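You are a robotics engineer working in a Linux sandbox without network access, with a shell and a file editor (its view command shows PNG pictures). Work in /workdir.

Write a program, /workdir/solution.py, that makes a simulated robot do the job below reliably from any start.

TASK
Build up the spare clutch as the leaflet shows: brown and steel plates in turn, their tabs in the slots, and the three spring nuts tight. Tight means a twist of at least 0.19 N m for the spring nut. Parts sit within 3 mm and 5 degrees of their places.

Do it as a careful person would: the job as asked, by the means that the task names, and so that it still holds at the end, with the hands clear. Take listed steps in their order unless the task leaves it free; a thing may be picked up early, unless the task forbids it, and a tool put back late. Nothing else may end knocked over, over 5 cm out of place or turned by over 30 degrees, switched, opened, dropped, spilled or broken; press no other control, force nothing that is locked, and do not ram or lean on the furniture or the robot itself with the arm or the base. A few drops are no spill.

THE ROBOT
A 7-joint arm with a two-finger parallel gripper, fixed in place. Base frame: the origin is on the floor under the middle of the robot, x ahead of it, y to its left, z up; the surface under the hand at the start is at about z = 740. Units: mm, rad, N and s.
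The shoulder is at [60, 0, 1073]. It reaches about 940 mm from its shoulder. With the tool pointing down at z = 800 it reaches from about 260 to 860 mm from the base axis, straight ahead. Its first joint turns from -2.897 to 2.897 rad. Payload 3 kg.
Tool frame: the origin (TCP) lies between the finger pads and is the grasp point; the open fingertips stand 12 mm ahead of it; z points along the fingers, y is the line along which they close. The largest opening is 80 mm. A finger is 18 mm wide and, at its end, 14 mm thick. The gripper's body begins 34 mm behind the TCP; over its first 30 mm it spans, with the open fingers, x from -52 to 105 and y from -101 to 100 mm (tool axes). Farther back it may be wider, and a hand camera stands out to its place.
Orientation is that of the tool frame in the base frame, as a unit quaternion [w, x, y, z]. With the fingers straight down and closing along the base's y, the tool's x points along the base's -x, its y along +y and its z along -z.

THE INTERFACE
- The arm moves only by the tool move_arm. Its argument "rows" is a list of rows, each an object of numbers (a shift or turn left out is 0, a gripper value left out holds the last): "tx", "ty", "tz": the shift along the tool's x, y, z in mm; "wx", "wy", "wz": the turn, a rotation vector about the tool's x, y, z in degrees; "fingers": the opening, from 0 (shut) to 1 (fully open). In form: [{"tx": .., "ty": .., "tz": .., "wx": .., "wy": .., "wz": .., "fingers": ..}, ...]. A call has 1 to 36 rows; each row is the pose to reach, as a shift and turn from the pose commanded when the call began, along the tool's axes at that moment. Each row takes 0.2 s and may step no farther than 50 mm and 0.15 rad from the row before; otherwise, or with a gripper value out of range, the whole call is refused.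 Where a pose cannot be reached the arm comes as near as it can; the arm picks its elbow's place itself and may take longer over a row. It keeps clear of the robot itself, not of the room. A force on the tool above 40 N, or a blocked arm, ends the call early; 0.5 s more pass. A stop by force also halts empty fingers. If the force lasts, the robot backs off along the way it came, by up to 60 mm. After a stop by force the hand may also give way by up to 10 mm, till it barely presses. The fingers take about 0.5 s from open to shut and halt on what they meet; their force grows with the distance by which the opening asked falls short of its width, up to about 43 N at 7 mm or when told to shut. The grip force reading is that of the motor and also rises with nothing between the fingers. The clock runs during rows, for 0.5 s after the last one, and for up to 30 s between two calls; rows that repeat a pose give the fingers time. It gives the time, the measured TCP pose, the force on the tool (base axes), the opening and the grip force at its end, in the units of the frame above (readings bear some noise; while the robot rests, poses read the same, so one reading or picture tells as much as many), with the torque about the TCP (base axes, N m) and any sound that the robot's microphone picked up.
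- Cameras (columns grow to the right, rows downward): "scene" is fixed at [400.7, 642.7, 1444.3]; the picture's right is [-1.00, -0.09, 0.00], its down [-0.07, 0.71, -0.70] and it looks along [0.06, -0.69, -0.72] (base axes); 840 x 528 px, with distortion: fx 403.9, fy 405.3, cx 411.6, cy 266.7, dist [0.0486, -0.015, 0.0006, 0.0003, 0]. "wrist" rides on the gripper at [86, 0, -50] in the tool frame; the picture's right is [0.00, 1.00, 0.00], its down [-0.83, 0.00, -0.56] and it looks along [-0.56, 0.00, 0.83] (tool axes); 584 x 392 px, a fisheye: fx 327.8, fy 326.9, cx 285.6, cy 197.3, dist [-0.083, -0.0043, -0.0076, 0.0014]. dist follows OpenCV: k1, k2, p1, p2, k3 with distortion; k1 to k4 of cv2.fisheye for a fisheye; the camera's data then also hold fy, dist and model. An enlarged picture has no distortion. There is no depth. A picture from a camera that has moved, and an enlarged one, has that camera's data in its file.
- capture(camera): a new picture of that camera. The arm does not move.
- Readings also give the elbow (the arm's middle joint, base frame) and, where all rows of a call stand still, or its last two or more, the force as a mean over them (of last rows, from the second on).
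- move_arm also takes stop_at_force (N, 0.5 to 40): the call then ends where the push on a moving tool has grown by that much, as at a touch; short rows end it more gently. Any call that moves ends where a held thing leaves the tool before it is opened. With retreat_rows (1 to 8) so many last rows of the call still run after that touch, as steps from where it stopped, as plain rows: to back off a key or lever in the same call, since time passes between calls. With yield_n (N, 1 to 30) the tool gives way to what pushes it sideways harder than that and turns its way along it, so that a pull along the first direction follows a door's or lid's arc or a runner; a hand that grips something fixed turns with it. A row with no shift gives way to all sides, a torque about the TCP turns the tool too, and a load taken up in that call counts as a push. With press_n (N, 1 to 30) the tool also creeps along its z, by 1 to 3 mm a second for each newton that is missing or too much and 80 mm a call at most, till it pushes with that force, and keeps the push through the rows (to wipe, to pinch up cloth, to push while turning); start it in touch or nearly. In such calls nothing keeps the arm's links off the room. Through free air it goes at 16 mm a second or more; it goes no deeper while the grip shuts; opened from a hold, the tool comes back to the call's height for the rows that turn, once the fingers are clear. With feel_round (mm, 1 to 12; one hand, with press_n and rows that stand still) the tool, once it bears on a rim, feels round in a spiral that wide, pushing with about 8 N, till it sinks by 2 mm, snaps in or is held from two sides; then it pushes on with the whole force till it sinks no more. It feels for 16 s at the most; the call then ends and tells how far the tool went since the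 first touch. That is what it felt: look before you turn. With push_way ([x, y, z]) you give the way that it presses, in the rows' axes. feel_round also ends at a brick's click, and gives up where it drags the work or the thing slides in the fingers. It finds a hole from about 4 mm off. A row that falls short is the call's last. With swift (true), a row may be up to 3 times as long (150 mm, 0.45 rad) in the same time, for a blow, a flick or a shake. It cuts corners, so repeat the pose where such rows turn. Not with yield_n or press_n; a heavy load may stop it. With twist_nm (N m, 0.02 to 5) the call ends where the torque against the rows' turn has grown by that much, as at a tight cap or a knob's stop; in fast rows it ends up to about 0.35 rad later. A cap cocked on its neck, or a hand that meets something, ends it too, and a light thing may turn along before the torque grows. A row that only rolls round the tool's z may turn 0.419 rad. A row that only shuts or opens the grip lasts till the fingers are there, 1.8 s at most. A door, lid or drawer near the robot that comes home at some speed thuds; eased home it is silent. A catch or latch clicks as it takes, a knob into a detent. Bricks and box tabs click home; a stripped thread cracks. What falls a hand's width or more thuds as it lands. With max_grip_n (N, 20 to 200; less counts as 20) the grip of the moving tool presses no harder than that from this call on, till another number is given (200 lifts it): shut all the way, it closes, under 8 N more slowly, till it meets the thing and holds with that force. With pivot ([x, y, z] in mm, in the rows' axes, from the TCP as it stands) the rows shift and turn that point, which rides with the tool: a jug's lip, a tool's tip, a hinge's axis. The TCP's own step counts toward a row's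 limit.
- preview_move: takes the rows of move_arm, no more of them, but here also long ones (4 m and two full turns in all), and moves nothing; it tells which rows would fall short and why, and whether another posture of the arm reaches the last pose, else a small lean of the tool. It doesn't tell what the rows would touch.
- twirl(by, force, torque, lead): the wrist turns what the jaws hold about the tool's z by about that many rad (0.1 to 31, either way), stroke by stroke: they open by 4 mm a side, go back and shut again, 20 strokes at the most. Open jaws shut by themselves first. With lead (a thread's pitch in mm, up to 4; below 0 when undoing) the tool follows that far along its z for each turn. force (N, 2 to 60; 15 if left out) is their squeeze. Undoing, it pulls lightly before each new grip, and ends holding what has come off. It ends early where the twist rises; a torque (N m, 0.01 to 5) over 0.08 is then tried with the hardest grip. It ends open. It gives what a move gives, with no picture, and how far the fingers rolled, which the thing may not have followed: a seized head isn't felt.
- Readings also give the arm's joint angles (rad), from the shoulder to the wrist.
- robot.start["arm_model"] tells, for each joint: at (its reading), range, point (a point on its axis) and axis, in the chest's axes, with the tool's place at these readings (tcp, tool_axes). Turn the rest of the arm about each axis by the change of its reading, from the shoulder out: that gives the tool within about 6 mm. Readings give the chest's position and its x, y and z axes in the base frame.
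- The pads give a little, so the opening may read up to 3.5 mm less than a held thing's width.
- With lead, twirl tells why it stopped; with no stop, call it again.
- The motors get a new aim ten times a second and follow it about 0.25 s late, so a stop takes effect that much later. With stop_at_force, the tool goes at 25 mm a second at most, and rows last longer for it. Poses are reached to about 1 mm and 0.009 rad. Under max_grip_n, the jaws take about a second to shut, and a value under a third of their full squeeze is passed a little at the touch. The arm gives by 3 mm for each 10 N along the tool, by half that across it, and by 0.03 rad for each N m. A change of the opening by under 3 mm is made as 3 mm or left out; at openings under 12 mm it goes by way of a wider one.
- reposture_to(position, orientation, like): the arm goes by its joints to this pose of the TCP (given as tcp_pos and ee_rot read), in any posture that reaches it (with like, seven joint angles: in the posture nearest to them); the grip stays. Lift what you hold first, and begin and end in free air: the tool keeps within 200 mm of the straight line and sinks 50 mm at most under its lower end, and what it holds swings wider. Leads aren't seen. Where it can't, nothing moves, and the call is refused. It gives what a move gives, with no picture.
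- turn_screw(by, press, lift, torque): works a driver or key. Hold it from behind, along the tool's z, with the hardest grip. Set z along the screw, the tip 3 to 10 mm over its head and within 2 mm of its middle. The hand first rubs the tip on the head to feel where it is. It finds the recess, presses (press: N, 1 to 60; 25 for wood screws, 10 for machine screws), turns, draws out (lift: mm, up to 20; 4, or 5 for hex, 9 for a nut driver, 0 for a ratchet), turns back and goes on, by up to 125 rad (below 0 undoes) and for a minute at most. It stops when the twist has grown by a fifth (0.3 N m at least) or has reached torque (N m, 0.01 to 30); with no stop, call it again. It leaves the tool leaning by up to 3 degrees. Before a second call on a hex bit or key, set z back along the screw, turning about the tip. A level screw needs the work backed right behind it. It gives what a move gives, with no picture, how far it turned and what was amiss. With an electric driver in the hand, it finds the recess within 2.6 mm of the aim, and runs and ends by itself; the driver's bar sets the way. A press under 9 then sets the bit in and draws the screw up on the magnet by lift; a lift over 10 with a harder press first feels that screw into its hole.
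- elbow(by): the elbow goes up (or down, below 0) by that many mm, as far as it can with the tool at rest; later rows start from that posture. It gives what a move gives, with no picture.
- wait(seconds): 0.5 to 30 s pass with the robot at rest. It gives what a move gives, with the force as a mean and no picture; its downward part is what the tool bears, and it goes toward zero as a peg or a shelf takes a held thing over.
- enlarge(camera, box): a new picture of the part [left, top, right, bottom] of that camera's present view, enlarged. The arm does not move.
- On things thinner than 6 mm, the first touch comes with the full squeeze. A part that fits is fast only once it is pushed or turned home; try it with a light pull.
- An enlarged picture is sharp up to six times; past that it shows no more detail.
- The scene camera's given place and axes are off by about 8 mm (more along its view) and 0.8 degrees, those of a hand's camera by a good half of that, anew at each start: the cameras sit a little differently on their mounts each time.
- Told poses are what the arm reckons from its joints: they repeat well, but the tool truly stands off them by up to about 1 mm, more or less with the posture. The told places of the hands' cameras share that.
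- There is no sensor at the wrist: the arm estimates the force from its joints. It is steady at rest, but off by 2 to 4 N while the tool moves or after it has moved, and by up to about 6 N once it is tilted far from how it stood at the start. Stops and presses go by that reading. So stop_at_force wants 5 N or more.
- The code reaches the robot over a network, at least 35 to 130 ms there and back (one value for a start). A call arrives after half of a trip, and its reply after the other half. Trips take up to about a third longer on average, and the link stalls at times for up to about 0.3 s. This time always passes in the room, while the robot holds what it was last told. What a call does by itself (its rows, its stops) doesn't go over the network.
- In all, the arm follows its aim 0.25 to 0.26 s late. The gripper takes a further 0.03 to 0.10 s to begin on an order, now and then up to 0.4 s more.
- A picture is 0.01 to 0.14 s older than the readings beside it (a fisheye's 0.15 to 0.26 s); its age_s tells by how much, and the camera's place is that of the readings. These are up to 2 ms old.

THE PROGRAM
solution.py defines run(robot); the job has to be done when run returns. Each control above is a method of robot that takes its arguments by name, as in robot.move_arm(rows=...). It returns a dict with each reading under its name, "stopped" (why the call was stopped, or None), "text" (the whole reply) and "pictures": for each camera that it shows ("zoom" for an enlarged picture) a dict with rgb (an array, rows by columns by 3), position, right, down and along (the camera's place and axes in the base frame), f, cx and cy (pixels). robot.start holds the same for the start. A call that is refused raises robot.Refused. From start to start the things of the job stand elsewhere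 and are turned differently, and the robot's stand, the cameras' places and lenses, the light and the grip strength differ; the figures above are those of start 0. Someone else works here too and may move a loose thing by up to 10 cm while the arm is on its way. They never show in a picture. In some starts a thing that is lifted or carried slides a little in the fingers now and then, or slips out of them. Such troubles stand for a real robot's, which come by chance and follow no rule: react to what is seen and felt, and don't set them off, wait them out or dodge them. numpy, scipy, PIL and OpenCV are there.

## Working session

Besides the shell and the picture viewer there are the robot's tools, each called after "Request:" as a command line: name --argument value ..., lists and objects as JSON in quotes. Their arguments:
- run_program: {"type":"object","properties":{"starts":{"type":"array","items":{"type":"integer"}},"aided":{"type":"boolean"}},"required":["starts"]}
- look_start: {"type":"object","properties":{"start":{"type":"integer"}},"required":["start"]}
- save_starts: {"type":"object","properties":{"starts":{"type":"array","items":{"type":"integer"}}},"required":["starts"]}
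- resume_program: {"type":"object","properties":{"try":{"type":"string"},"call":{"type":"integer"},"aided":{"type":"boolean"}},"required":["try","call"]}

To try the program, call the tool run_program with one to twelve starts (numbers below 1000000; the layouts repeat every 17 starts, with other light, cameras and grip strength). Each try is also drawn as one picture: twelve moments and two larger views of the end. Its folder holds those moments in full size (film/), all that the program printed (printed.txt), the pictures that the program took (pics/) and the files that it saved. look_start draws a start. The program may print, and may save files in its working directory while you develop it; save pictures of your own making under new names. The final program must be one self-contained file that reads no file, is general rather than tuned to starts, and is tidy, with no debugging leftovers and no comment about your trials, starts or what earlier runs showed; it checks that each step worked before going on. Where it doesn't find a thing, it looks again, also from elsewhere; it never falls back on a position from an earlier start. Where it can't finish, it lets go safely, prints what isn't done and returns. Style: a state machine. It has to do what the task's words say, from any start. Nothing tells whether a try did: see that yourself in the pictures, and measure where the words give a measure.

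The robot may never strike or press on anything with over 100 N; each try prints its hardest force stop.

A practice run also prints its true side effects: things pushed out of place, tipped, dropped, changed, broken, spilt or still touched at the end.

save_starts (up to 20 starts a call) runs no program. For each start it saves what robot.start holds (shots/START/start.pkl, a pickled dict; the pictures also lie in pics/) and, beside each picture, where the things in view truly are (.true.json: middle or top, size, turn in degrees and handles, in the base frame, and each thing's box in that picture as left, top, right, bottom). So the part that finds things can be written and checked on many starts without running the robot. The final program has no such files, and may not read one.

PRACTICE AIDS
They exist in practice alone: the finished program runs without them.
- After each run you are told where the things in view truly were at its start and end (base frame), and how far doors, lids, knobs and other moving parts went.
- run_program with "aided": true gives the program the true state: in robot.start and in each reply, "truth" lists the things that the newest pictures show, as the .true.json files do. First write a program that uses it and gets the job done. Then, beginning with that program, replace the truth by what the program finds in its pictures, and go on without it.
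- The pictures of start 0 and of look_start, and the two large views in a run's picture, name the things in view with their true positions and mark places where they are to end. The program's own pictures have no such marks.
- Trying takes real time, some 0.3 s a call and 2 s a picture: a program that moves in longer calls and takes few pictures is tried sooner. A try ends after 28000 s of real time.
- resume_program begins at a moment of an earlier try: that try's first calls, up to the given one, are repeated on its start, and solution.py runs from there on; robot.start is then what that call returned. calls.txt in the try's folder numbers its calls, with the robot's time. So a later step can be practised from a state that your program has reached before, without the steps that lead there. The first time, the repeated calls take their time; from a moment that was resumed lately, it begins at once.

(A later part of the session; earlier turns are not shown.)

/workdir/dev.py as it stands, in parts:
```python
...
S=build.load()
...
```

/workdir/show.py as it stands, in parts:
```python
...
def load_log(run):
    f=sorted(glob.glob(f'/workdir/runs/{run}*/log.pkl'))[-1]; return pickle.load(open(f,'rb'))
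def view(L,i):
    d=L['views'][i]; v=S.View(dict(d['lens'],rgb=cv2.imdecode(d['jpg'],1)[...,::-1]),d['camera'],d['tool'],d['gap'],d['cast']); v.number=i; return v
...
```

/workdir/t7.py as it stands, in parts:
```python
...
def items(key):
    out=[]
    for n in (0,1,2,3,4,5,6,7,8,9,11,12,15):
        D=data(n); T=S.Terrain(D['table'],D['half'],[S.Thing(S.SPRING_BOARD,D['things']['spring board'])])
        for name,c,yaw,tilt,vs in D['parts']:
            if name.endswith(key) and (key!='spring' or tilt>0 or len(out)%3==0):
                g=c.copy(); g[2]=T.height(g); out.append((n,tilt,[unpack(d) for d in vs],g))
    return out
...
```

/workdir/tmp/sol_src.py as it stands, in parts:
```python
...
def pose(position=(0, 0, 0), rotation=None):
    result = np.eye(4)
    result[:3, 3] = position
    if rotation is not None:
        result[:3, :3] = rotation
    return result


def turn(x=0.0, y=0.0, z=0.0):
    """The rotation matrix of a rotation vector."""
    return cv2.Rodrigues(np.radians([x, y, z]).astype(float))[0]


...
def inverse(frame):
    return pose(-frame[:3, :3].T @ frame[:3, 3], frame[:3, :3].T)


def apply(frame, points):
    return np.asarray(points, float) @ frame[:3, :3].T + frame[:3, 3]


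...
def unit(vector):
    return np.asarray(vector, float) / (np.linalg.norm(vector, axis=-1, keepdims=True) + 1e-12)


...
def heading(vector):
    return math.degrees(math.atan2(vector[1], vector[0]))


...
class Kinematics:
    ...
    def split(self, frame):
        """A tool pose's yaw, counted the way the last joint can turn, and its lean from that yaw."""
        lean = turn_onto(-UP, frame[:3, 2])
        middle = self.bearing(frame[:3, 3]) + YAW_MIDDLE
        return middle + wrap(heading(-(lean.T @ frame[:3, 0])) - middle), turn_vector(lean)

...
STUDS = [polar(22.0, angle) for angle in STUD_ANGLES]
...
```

View /workdir/tmp/m1.png

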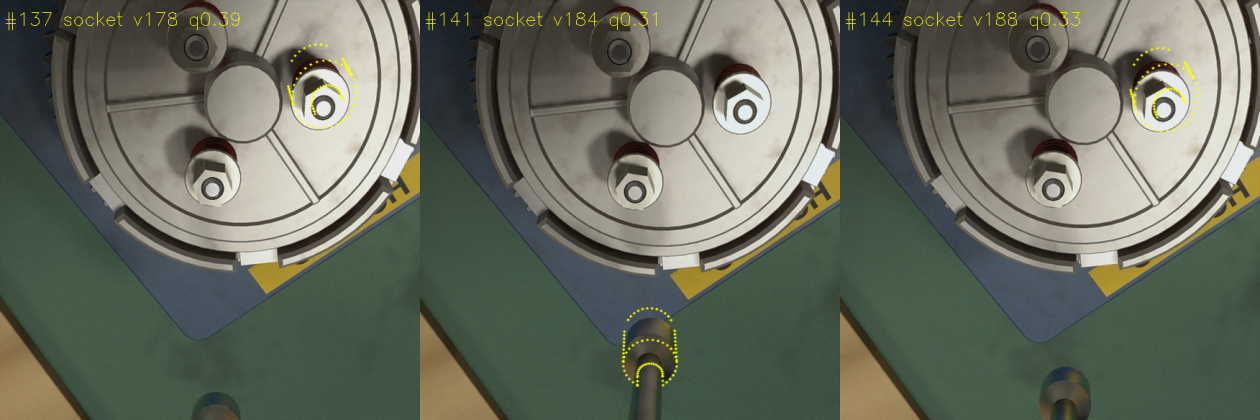

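```bash
cd /workdir && cat src/40_vision.py; sed -n 1,73p src/85_nuts.py
```

```text
# ----------------------------------------------------------------------------------------------
# Pictures
# ----------------------------------------------------------------------------------------------

# Colours as (log red/green, log blue/green) under neutral light.
GREEN, WOOD, BLUE = (-0.34, -0.18), (0.17, -0.35), (-0.31, 0.29)


def camera_pose(picture):
    axes = np.array([picture["right"], picture["down"], picture["along"]]).T
    return pose(picture["position"], Rotation.from_matrix(axes).as_matrix())


def lens_project(lens, local):
    """The pixels of points given in the camera's own frame."""
    k = lens.get("dist")
    if lens.get("model") == "fisheye":
        radius = np.hypot(local[..., 0], local[..., 1]) + 1e-9
        angle = np.arctan2(radius, local[..., 2])
        scale = angle * np.polyval([k[3], k[2], k[1], k[0], 1.0], angle ** 2) / radius
    else:
        scale = 1.0 / np.maximum(local[..., 2], 1e-3)
        if k is not None:
            square = np.minimum((local[..., 0] ** 2 + local[..., 1] ** 2) * scale ** 2, 3.0)
            scale = scale * (1.0 + k[0] * square + k[1] * square ** 2)
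    return local[..., :2] * scale[..., None] * (lens["f"], lens.get("fy", lens["f"])) + (lens["cx"], lens["cy"])


def sample(image, pixels):
    pixels = np.clip(pixels, -1e4, 1e4).astype(np.float32)
    return cv2.remap(image, pixels[..., 0], pixels[..., 1], cv2.INTER_LINEAR, borderMode=cv2.BORDER_REPLICATE)


def chroma(rgb):
    logs = np.log(rgb + 4.0)
    return np.stack([logs[..., 0] - logs[..., 1], logs[..., 2] - logs[..., 1]], axis=-1)


def likeness(colours, colour, spread=0.12):
    return np.exp(-0.5 * (((colours - colour) / spread) ** 2).sum(axis=-1))


def hand_hides(local, gap):
    """Which of these points, given in the tool's frame, lie within the fingers or the hand."""
    x, y, z = abs(local[..., 0]), abs(local[..., 1]) - gap / 2, local[..., 2]
    flare = np.clip(-6.0 - z, 0.0, 19.0) * 0.65
    finger = (x < 9.6 + flare / 7) & (y > -1.6) & (y < 14.8 + flare) & (z < FINGERTIP + 0.5)
    return finger | (x < 25) & (z < -33)


class Grid:
    """A square of cells on a level plane; columns run along x and rows along y."""

    def __init__(self, centre, half, cell):
        self.cell, self.z = cell, centre[2]
        self.count = 2 * math.ceil(half / cell) + 1
        self.corner = np.array(centre[:2], float) - cell * (self.count // 2)

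    def point(self, column, row):
        return np.stack(np.broadcast_arrays(self.corner[0] + self.cell * column, self.corner[1] + self.cell * row,
                                            self.z), axis=-1)

    def points(self):
        return self.point(*np.meshgrid(np.arange(self.count), np.arange(self.count)))


class View:
    """A picture with the camera's pose, and for the hand's camera the tool's pose and opening."""

    def __init__(self, picture, camera, tool=None, gap=None, cast=(0.0, 0.0)):
        self.lens = {key: value for key, value in picture.items() if key != "rgb"}
        self.rgb = np.asarray(picture["rgb"], np.float32)
        self.camera, self.tool, self.gap, self.cast = camera, tool, gap, np.array(cast)
        self.tones = cv2.GaussianBlur(16.0 * np.sqrt(self.rgb), (0, 0), 0.7)
        grain = np.median(np.linalg.norm(self.tones[::3, 2::3] - self.tones[::3, 1:-1:3], axis=-1))
        self.contrast = max(4.0, 2.5 * grain)

    def redness(self):
        red = chroma(cv2.GaussianBlur(self.rgb, (0, 0), 0.7))[..., 0] - np.float32(self.cast[0])
        return 30.0 * np.tanh((cv2.GaussianBlur(red, (0, 0), 0.7)[..., None] - 0.58) / 0.12) * np.ones(3, np.float32)

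    @property
    def eye(self):
        return self.camera[:3, 3]

    def project(self, points):
        return lens_project(self.lens, (points - self.eye) @ self.camera[:3, :3])

    def pixels_per_mm(self, point):
        local = (point - self.eye) @ self.camera[:3, :3]
        return self.lens["f"] / math.sqrt(abs(local[2]) * np.linalg.norm(local))

    def shows(self, points, margin=4):
        """Which points lie within the picture and not behind the hand."""
        height, width = self.rgb.shape[:2]
        pixels = self.project(points)
        shown = (pixels > margin).all(axis=-1) & (pixels < (width - 1 - margin, height - 1 - margin)).all(axis=-1)
        shown &= (points - self.eye) @ self.camera[:3, 2] > 1.0
        if self.tool is not None:
            eye = apply(inverse(self.tool), self.eye)
            ray = apply(inverse(self.tool), points) - eye
            for x in (9.5, 5.0, 0.0, -5.0, -9.5):
                share = (x - eye[0]) / np.minimum(ray[..., 0], -1e-6)
                shown &= (share > 1.0) | ~hand_hides(eye + ray * share[..., None], self.gap)
        return shown

    def flatten(self, image, grid):
        """The image as it falls on the grid's plane, and which cells the picture shows."""
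        points = grid.points()
        blur = 0.45 * grid.cell * self.pixels_per_mm(points[grid.count // 2, grid.count // 2])
        if blur > 0.6:
            image = cv2.GaussianBlur(image, (0, 0), blur)
        return sample(image, self.project(points)), self.shows(points)

    def covered(self, grid, points, margin):
        """The cells of the grid that lie, to within the margin, behind one of these points."""
        mask = np.zeros((grid.count, grid.count), np.uint8)
        cells = np.rint((self.onto_plane(points, grid.z)[:, :2] - grid.corner) / grid.cell).astype(int)
        cells = cells[((cells >= 0) & (cells < grid.count)).all(axis=1)]
        mask[cells[:, 1], cells[:, 0]] = 1
        return cv2.dilate(mask, np.ones((3, 3)), iterations=round(margin / grid.cell)) > 0

    def colours(self, grid):
        rgb, shown = self.flatten(self.rgb, grid)
        return chroma(rgb) - self.cast, shown

    def colours_at(self, points):
        return chroma(sample(cv2.blur(self.rgb, (3, 3)), self.project(points)[None])[0]) - self.cast

    def middle(self, z):
        """The point at this height that lies in the middle of the picture."""
        height, width = self.rgb.shape[:2]
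        ray = ((width / 2 - self.lens["cx"]) / self.lens["f"], (height / 2 - self.lens["cy"]) / self.lens["f"], 1.0)
        return self.onto_plane(apply(self.camera, ray), z)

    def onto_plane(self, points, z):
        rays = points - self.eye
        return self.eye + rays * ((z - self.eye[2]) / rays[..., 2:])

    def balance(self):
        """Takes the colour cast from the green of the table."""
        colours = chroma(cv2.blur(self.rgb, (5, 5))[::3, ::3]).reshape(-1, 2)
        green = np.array(GREEN) + (0.05, -0.08)
        for reach in (0.2, 0.14, 0.1, 0.07):
            near = np.linalg.norm(colours - green, axis=1) < reach
            if near.sum() < 300:
                return
            green = np.median(colours[near], axis=0)
        self.cast = green - GREEN


def visible_edges(shape, frame, view, cover=None):
    """The points and directions of the edges that the view shows of a shape at this pose.
    `cover` tells which points of the room lie within other things that may hide it."""
    edges = shape.seen_from(apply(inverse(frame), view.eye))
    points, directions = apply(frame, edges[:, :3]), edges[:, 3:] @ frame[:3, :3].T
    shown = view.shows(points)
    if cover is not None:
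        steps = np.r_[0.8, 1.5, np.arange(2.5, min(125.0, 0.7 * math.dist(view.eye, frame[:3, 3])), 1.5)]
        shown &= ~cover(points[:, None] + unit(view.eye - points)[:, None] * steps[:, None]).any(axis=1)
    return points[shown], directions[shown]


def search(shape, view, frames, reach, cell, keep=1, known=()):
    """Slides the shape, from each of these poses, up to `reach` along x and y over the picture and
    scores how well the picture's edges, but for those of the `known` things, run along the shape's.
    Gives the best (score, pose) pairs."""
    centre = frames[0][:3, 3]
    half = math.ceil(1.3 * shape.radius / cell) + 2
    grid = Grid(centre, reach + half * cell, cell)
    tones, shown = view.flatten(shape.tones(view), grid)
    for thing in known:
        points, directions = visible_edges(thing.shape, thing.frame, view)
        shown &= ~view.covered(grid, np.vstack([points + step * directions for step in np.arange(-2, 2.1, 0.5)]), cell)
    dx, dy = cv2.Sobel(tones, -1, 1, 0, scale=0.25), cv2.Sobel(tones, -1, 0, 1, scale=0.25)
    energy = (dx * dx + dy * dy).sum(axis=-1) + (1.5 * view.contrast) ** 2
    field = np.dstack([(dy * dy - dx * dx).sum(axis=-1), -2 * (dx * dy).sum(axis=-1)]) / energy[..., None]
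    field = cv2.GaussianBlur((field * shown[..., None]).astype(np.float32), (0, 0), 0.7)
    found = []
    for frame in frames:
        edges = shape.seen_from(apply(inverse(frame), view.eye))
        points = apply(frame, edges[:, :3])
        flat = view.onto_plane(points, grid.z)
        along = view.onto_plane(points + 0.1 * edges[:, 3:] @ frame[:3, :3].T, grid.z) - flat
        double = 2 * np.arctan2(along[:, 1], along[:, 0])
        cells = np.clip(np.round((flat - centre)[:, :2] / cell).astype(int) + half, 0, 2 * half)
        template = np.zeros((2 * half + 1, 2 * half + 1, 2), np.float32)
        np.add.at(template, (cells[:, 1], cells[:, 0]), np.c_[np.cos(double), np.sin(double)] / len(cells))
        scores = cv2.matchTemplate(field, template, cv2.TM_CCORR)
        row, column = np.unravel_index(scores.argmax(), scores.shape)
        found.append((float(scores.max()), shifted(frame, grid.point(column + half, row + half) - centre)))
    return sorted(found, key=lambda pair: -pair[0])[:keep]


def nearest_edges(view, tones, points, directions, spread):
    """For each edge sample, the picture's edge next to it: its offset along the sample's normal in
    pixels, how clear it is (0 to 1), and the normals."""
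    pixels = view.project(points)
    along = unit(view.project(points + 0.1 * directions) - pixels)
    normals = np.c_[-along[:, 1], along[:, 0]]
    offsets = np.arange(-int(2.5 * spread) - 3, int(2.5 * spread) + 3.1, 0.5)
    across = pixels[:, None] + normals[:, None] * offsets[:, None]
    profile = sum(sample(tones, across + along[:, None] * step) for step in (-2, -1, 0, 1, 2)) / 5
    slope = np.linalg.norm(profile[:, 2:] - profile[:, :-2], axis=2)
    before, peak, after, offsets = slope[:, :-2], slope[:, 1:-1], slope[:, 2:], offsets[2:-2]
    merit = (peak >= before) * (peak > after) * peak ** 2 / (peak ** 2 + view.contrast ** 2)
    merit = merit * np.exp(-0.5 * (offsets / spread) ** 2)
    best = np.arange(len(points)), merit.argmax(axis=1)
    bend = np.minimum(before[best] - 2 * peak[best] + after[best], -1e-6)
    return offsets[best[1]] + np.clip(0.25 * (before[best] - after[best]) / bend, -0.5, 0.5), merit[best], normals


def refine(shape, views, frame, slack, spreads=(1.5, 1.0, 0.7, 0.5, 0.3, 0.2), cover=None, axes=None):
    """Fits the shape's edges to the pictures, starting from `frame`. `slack` says how far the pose
    is expected to be off, along and about `axes` (the base's, if not given); `spreads` how far from
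    each edge to look, round by round. Gives the pose and the share of edges that were found."""
    axes = np.eye(3) if axes is None else axes
    total, quality = np.zeros(6), 0.0
    for index, spread in enumerate(list(spreads) + [spreads[-1]]):
        if index % 3 == 0:
            local = [(apply(inverse(frame), points), directions @ frame[:3, :3])
                     for points, directions in (visible_edges(shape, frame, view, cover) for view in views)]
        normal_matrix = np.diag(1.0 / np.square(slack))
        gradient, merits = -normal_matrix @ total, []
        for view, (points, directions) in zip(views, local):
            if len(points) < 8:
                continue
            points = apply(frame, points)
            pixels = max(1.0, spread * view.pixels_per_mm(frame[:3, 3]))
            offsets, merit, normals = nearest_edges(view, shape.tones(view), points, directions @ frame[:3, :3].T, pixels)
            slopes = np.stack([((view.project(points + 0.01 * axis) - view.project(points)) * normals).sum(axis=1)
                               for axis in axes.T], axis=1) / 0.01
            jacobian = np.c_[slopes, np.radians(np.cross((points - frame[:3, 3]) @ axes, slopes))]
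            weights = merit / (2.0 + 0.5 * pixels) ** 2
            normal_matrix += jacobian.T @ (jacobian * weights[:, None])
            gradient += jacobian.T @ (offsets * weights)
            merits.append(merit)
        if not merits:
            return frame, 0.0
        step = np.linalg.solve(normal_matrix, gradient)
        total += step
        frame = pose(frame[:3, 3] + axes @ step[:3], turn(*(axes @ step[3:])) @ frame[:3, :3])
        quality = float(np.concatenate(merits).mean())
    return frame, quality


class Eye:
    """The hand's camera and its pose on the tool."""

    def __init__(self, robot, arm):
        self.robot, self.arm = robot, arm
        picture = robot.start["pictures"]["wrist"]
        self.lens = {key: value for key, value in picture.items() if key != "rgb"}
        self.size = np.array(picture["rgb"].shape[1::-1])
        self.mount = inverse(arm.pose) @ camera_pose(picture)
        self.cast = np.zeros(2)

    def view_of(self, picture):
        return View(picture, self.arm.pose @ self.mount, self.arm.pose, self.arm.gap, self.cast)

    def whole(self):
        return self.view_of(self.robot.capture(camera="wrist")["pictures"]["wrist"])

    def zoom(self, centre, radius):
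        """An enlarged picture of the ball of this radius about a point."""
        local = apply(inverse(self.arm.pose @ self.mount), centre)
        middle = np.clip(lens_project(self.lens, local), 20, self.size - 20)
        half = max(48.0, self.lens["f"] * math.atan(radius / np.linalg.norm(local)))
        box = np.r_[np.maximum(middle - half, 0), np.minimum(middle + half, self.size - 1)]
        reply = self.robot.enlarge(camera="wrist", box=[int(round(value)) for value in box])
        return self.view_of(reply["pictures"]["zoom"])

    def aimed_at(self, point, distance, yaw, pitch=0.0, rise=0.0):
        """The tool pose at which the camera sees the point from that far, `rise` degrees above the
        middle of its picture."""
        rotation = hand_rotation(yaw, pitch)
        ray = rotation @ self.mount[:3, :3] @ turn(x=rise) @ UP
        return pose(point - distance * ray - rotation @ self.mount[:3, 3], rotation)


# ----------------------------------------------------------------------------------------------
# Screwing the nuts down
# ----------------------------------------------------------------------------------------------

STROKE = 240.0          # a multiple of 60 degrees, so that the pads meet flats again
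NUT_OPENING = 18.0
SEATED_TWIST, MOST_TWIST = 0.3, 0.55


def stud_frame(bench, index):
    return bench.basket.frame @ pose(STUDS[index])


def sight_nut(bench, index):
    """Looks at a nut on its stud from just above. Gives its height over the basket's floor, and the
    heading of one of its corners."""
    foot = stud_frame(bench, index)
    above = raised(pose(foot[:3, 3], hand_rotation(bench.bearing(foot[:3, 3]) + YAW_MIDDLE)), STUD_TOP + 42)
    bench.travel(above, NUT_OPENING)
    sight_basket(bench)
    foot = stud_frame(bench, index)
    view = bench.eye.zoom(foot[:3, 3] + 43 * UP, 20)
    frames = [foot @ pose(height * UP, turn(z=spin)) for height in np.arange(34.0, 47.0) for spin in range(0, 60, 6)]
    cover = within([bench.basket])
    fits = [refine(NUT, [view], frame, (0.2, 0.2, 2, 0.5, 0.5, 5), (0.7, 0.5, 0.3, 0.2), cover)
            for _, frame in search(NUT, view, frames, 0.4, 0.4, 4)]
    frame, quality = max(fits, key=lambda fit: fit[1])
    debug('nut', [view], [(NUT, frame)], quality, cover)  # DEV
    print('      nut at', (inverse(foot) @ frame)[:3, 3].round(2), 'yaw %.1f' % wrap(heading(frame[:, 0]), 60))  # DEV
    if quality < 0.4:
        raise Setback("the nut is not to be made out on its stud")
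    return frame[2, 3] - foot[2, 3], heading(frame[:, 0])


def grip_nut(bench, index, height, corner, lead):
    """Takes the nut by two flats, with the wrist this far round from the middle of its range."""
    arm, foot = bench.arm, stud_frame(bench, index)[:3, 3]
    yaw = bench.bearing(foot) + YAW_MIDDLE + lead
    tool = pose(foot + (height + FLANGE_TOP + 1.8 + FINGERTIP) * UP, hand_rotation(yaw + wrap(corner - yaw, 60)))
    arm.go(raised(tool, 14), NUT_OPENING)
    arm.feel(tool, TOUCH)
    if arm.position[2] > tool[2, 3] + 2.5:
        raise Setback("the fingers met something on their way to the nut")
    shut_on_nut(arm)


def shut_on_nut(arm):
    arm.fingers(0, max_grip_n=HARD_GRIP)
    if not -2.0 < arm.gap - HEX_FLATS < 2.5:
        raise Setback("the fingers missed the nut")


def run_down(arm, strokes):
    """Turns the gripped nut stroke by stroke, till the twist rises."""
    for stroke in range(strokes):
        if stroke:
            arm.fingers(NUT_OPENING)
            arm.roll(-STROKE, 22.0)
            shut_on_nut(arm)
        if not arm.roll(STROKE, 16.0, twist_nm=SEATED_TWIST):
            return


def snug(arm):
    """Turns the gripped nut on till it stands against the hardest grip, so that its corners force the
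    fingers apart. Tells whether that came about."""
    shut = arm.gap
    for _ in range(8):
        if not arm.roll(18.0, 3.0, twist_nm=MOST_TWIST) or arm.gap > shut + 0.45:
            return True
    return False
```

```bash
cd /workdir && grep -n "^STUDS\|^NUT_TOP\|NUT_TOP =\|FLANGE_RADIUS\b.*=\|^LEAST_QUALITY" src/*.py | head; python3 - <<'E'
from show import *
import glob,collections
for r in sorted(glob.glob('runs/036*')):
    L=load_log(r.split('/')[-1]); F=L['fits']; out=collections.defaultdict(list)
    for i,f in enumerate(F):
        if f[0]=='nut' and F[i-1][0]=='basket':
            b=F[i-1][3]; b=S.pose(b[:3,3],S.turn(z=S.heading(b[:,0]))); p=S.apply(S.inverse(b),f[3][:3,3]); k=int(np.argmin([np.hypot(*(p-s)[:2]) for s in S.STUDS]))
            if p[2]<35: 
                v=view(L,f[1][0]); ray=S.unit((S.inverse(b)[:3,:3]@(f[3][:3,3]-v.eye))*(1,1,0)); d=p-S.STUDS[k]
                out[k].append(np.r_[d[:2],d@ray])
    print(r[-7:],{k:np.mean(v,axis=0).round(2).tolist() for k,v in sorted(out.items())})
E
grep -h "touch idle\|sunk\|not sink\|socket \[" runs/036_start{34,36,42}/printed.txt | cut -c1-90 | head -0
```

```text
src/30_shapes.py:153:STUDS = [polar(22.0, angle) for angle in STUD_ANGLES]
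src/30_shapes.py:252:FLANGE_RADIUS, FLANGE_TOP, HEX_RADIUS, HEX_FLATS, NUT_TOP, NUT_BORE = 8.5, 1.5, 5.8, 10.0, 11.0, 3.3
src/52_parts.py:13:LEAST_QUALITY = 0.42
start34 {0: [0.29, 0.26, 0.38], 1: [0.04, 0.07, 0.07], 2: [0.0, 0.09, 0.06]}
start35 {0: [0.14, 0.05, 0.08], 1: [0.08, -0.0, 0.07], 2: [0.29, -0.19, 0.34]}
start36 {0: [0.24, -0.28, 0.37], 1: [0.26, -0.26, 0.36], 2: [0.14, -0.14, 0.19]}
start42 {0: [0.35, -0.18, 0.39], 1: [0.29, -0.22, 0.36], 2: [0.32, -0.18, 0.36]}
start43 {0: [0.28, -0.19, 0.34], 1: [0.24, -0.25, 0.34], 2: [0.27, -0.22, 0.34]}
start47 {0: [0.15, 0.05, 0.06], 1: [0.21, -0.11, 0.21], 2: [0.41, -0.18, 0.4]}
start49 {0: [0.31, -0.18, 0.34], 1: [0.27, -0.22, 0.34], 2: [0.27, -0.22, 0.34]}
start50 {0: [0.29, -0.24, 0.37], 1: [0.23, -0.3, 0.38], 2: [0.09, 0.0, 0.06]}
```

```bash
cd /workdir && cat > t24.py <<'E'
from show import *
import sys
for r in sorted(glob.glob('runs/%s*'%sys.argv[1])):
    L=load_log(r.split('/')[-1]); st=L['states']; off=st[0]['call']
    for k,s in enumerate(st[:-1]):
        if s['state']!='tighten': continue
        n=st[k+1]
        if not n['held']: continue
        end=S.apply(n['held'][1],S.SOCKET_END); top=S.apply(n['fixed'][0][1],S.STUDS[s['tight']]+(0,0,44.9))
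        rows=[]
        for name,kw,rep in L['calls'][s['call']-off:n['call']-off]:
            if 'press_n' in kw:
                w,x,y,z=rep['ee_rot']; P=S.pose(rep['tcp_pos'],S.Rotation.from_quat([x,y,z,w]).as_matrix()); rows.append(S.apply(P,end)-top)
        if rows: print(r[-7:],k,n['state'][:4],' '.join('%.1f,%.1f%s'%(d[0],d[1],'*' if d[2]<-3 else '') for d in rows))
E
python3 t24.py 036
```

```text
start34 124 reco 0.0,-0.7 -0.3,-0.7 -0.7,-0.7 -0.9,-0.2 -0.6,-0.4 -0.4,0.5 -0.9,0.1 -0.6,0.5 -0.1,0.5 -0.1,0.7 -0.1,0.4 0.1,0.8 0.4,0.6 0.5,1.0 0.8,0.9 0.3,0.8 0.4,0.3 0.4,0.6
start34 126 reco 0.3,0.1 0.1,-0.3 0.0,-0.8 -0.5,-1.5 -0.3,-1.0 -0.4,-0.9 -0.8,-0.8 -0.8,-1.0 -1.1,-0.7 -1.1,-0.0 -0.7,0.1 -1.1,0.2 -0.8,0.1 -0.8,-0.2 -0.7,0.4 -0.8,0.4 -0.6,0.4 -0.3,0.7
start34 128 reco -0.4,0.5 -0.1,1.0 0.4,0.7 0.6,0.0 1.2,-0.1 0.8,-1.0 0.9,-0.9 0.3,-1.2 0.3,-0.8 0.1,-1.4 -0.2,-1.1 -0.2,-0.6 -0.7,-0.2 -0.6,0.0 -0.6,0.2 -0.4,0.4 -0.6,0.6 -0.1,1.1
start34 130 tigh -0.1,0.5 0.1,0.0 0.3,-0.3 -0.2,-0.1 0.2,-0.6 0.1,-0.3 0.4,-0.4* 0.6,-0.1* 0.9,0.2*
start34 131 tigh -0.4,0.4*
start34 132 reco 0.9,0.5 1.3,0.2 2.1,0.1 2.8,-0.3 2.6,-0.3 2.5,-0.6 3.0,-1.2 2.6,-1.5 2.4,-1.6 2.7,-2.4 2.4,-1.9 2.4,-2.2 1.7,-2.3 1.6,-2.7 1.8,-2.8 1.2,-2.6 0.9,-2.5 0.8,-2.5
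start34 134 reco 1.0,-0.4 1.5,-0.8 1.4,-1.3 1.8,-1.6 1.6,-2.2 1.7,-2.6 1.5,-2.7 1.3,-2.4 0.8,-2.6 0.2,-2.5 0.3,-2.3 -0.3,-1.8 -0.2,-1.9 0.1,-1.9 -0.1,-2.0 -0.4,-1.9 -0.4,-1.8 -0.2,-1.4
start34 136 lay_ 0.2,-0.0 0.5,0.2 0.3,0.1 0.5,0.2 0.4,-0.0 0.1,-0.3 0.3,-0.3 0.2,-0.3* 0.1,0.0*
start36 123 reco -0.7,-0.3 -0.6,-0.5 -0.7,-0.4 -1.0,-0.7 -1.0,-0.6 -1.2,0.0 -1.2,-0.1 -1.0,0.2 -0.7,0.2 -0.9,0.2 -0.8,0.1 -0.6,0.5 -0.4,0.2 -0.7,0.1 -0.5,0.5 -0.5,0.7 -0.3,0.9 -0.7,0.7
start36 125 tigh -0.5,0.4 -0.8,0.4 -0.5,0.3 -0.7,0.5 -0.4,0.6 -0.5,0.9 -0.4,0.7 -0.7,1.5* -0.7,2.2* -0.7,2.2*
start36 126 reco 0.1,-0.3 -0.1,-0.7 -0.1,-1.2 -0.5,-1.2 -0.9,-1.1 -1.6,-1.0 -1.9,-0.9 -1.8,-1.1 -2.4,-0.5 -2.6,-0.4 -2.7,0.4 -2.3,0.0 -2.4,0.6 -2.3,0.5 -2.5,1.2 -2.1,1.4 -1.8,1.7 -1.0,2.0
start36 128 tigh -0.4,-0.4 -0.6,0.1 -0.4,0.3 -0.6,0.2 -0.2,0.3 -0.3,0.3 -0.1,0.5 -0.2,0.4* 0.0,0.1* 0.0,0.2*
start36 129 lay_ 0.2,-0.9 0.0,-1.5 -0.1,-1.7 -0.4,-1.6 -1.1,-1.8 -1.5,-1.7 -2.3,-1.1 -2.4,-1.2 -2.2,-0.8 -2.2,-0.1 -2.2,0.4 -1.7,0.6 -1.3,1.0 -0.8,1.1 -0.8,-0.3* -0.6,0.2* -0.7,-0.0*
start42 135 reco -0.6,-0.7 -1.0,-0.6 -0.7,-0.4 -0.8,-0.2 -1.2,0.3 -1.2,0.2 -1.6,0.6 -1.4,0.9 -1.0,-0.5 -1.0,-0.1 -1.0,-0.2 -1.0,0.2 -0.8,0.1 -1.3,0.3 -1.2,0.7 -1.3,0.7 -1.1,0.8 -1.4,1.2
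start42 137 reco -0.1,0.6 -0.3,0.5 -0.0,0.3 0.1,0.2 -0.1,0.4 -0.1,0.5 -0.3,0.4 -0.2,0.8 -0.4,1.0 -0.5,0.8 -0.2,0.7 -0.5,1.3 -0.6,1.4 -0.8,1.9 -0.7,2.1 -0.6,2.0 -0.6,2.0 -0.2,1.8
start42 139 tigh 0.4,0.2 0.6,1.0 0.2,1.1 0.7,0.5 0.3,0.9 0.3,0.6 0.6,0.6* 0.5,0.7* 0.3,1.0*
start42 140 tigh -0.1,0.9 -0.1,1.2 -0.1,0.9 0.1,1.4 -0.1,1.3 0.1,1.3 0.1,1.2* -0.6,2.0* -0.7,2.3*
start42 141 reco 0.3,0.6 0.7,0.5 0.7,0.2 0.6,0.2 1.2,0.4 1.2,0.8 1.5,0.7 1.5,0.3 1.3,-0.1 1.4,-0.3 0.7,-0.4 1.0,-0.4 0.4,-0.3 0.6,-0.4 0.8,-0.4 0.3,-0.6 0.4,-0.4 0.3,-0.4
start42 143 lay_ 0.1,0.1 -0.2,0.5 -0.0,0.3 -0.0,0.5 -0.1,0.0 -0.0,0.3 -0.1,-0.1 -0.0,-0.2* 0.1,0.5*
start47 128 reco -0.4,0.2 -0.0,-0.1 0.0,0.3 -0.3,0.4 -0.1,0.2 -0.4,0.9 -0.2,1.1 0.1,0.9 -0.3,1.7 -0.3,1.2 -0.0,0.6 0.3,0.3 -0.0,0.8 0.2,-0.0 0.4,0.7 -0.1,0.3 -0.2,0.3 0.1,0.8
start47 130 tigh 0.2,0.5 0.1,0.3 -0.1,0.1 0.3,0.2 0.4,0.3 0.3,0.4* -0.2,0.8* -0.5,1.0*
start47 131 tigh -0.2,0.5 0.4,0.4 0.1,0.6 0.0,0.5 0.3,0.1 0.2,0.5 0.2,0.5 0.1,1.0* -0.4,1.6* 0.1,1.8*
start47 132 lay_ -0.4,0.9 0.7,1.2 1.0,0.5 0.9,0.6 1.1,1.2 0.9,0.8 1.2,1.3 0.9,1.4 1.6,0.9* 1.0,1.6* 1.2,0.8*
start50 110 reco -0.2,-0.3 0.0,-0.6 0.0,-0.5 -0.0,-1.3 -0.1,-1.1 -0.2,-0.9 -0.6,-0.8 -0.5,-0.6 -0.5,-0.6 -0.5,-0.5 -0.8,-0.6 -0.7,-0.5 -0.8,-0.2 -0.8,0.0 -0.8,0.2 -1.1,0.1 -0.5,0.2 -0.8,0.4
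start50 112 tigh -0.5,0.2 -0.4,0.3 -0.3,0.7 -0.1,0.5 -0.1,0.5 0.0,0.7 -0.7,0.2 -0.3,1.2* -0.1,1.1*
start50 113 tigh 0.4,0.6 0.3,0.6 -0.0,0.1* -0.0,0.7*
start50 114 lay_ -0.3,0.1 -0.2,1.3 -0.3,1.1 -0.1,0.9 -0.1,0.9 0.1,0.7 -0.4,0.9 0.0,0.7 -0.2,1.1* 0.0,1.1*
```

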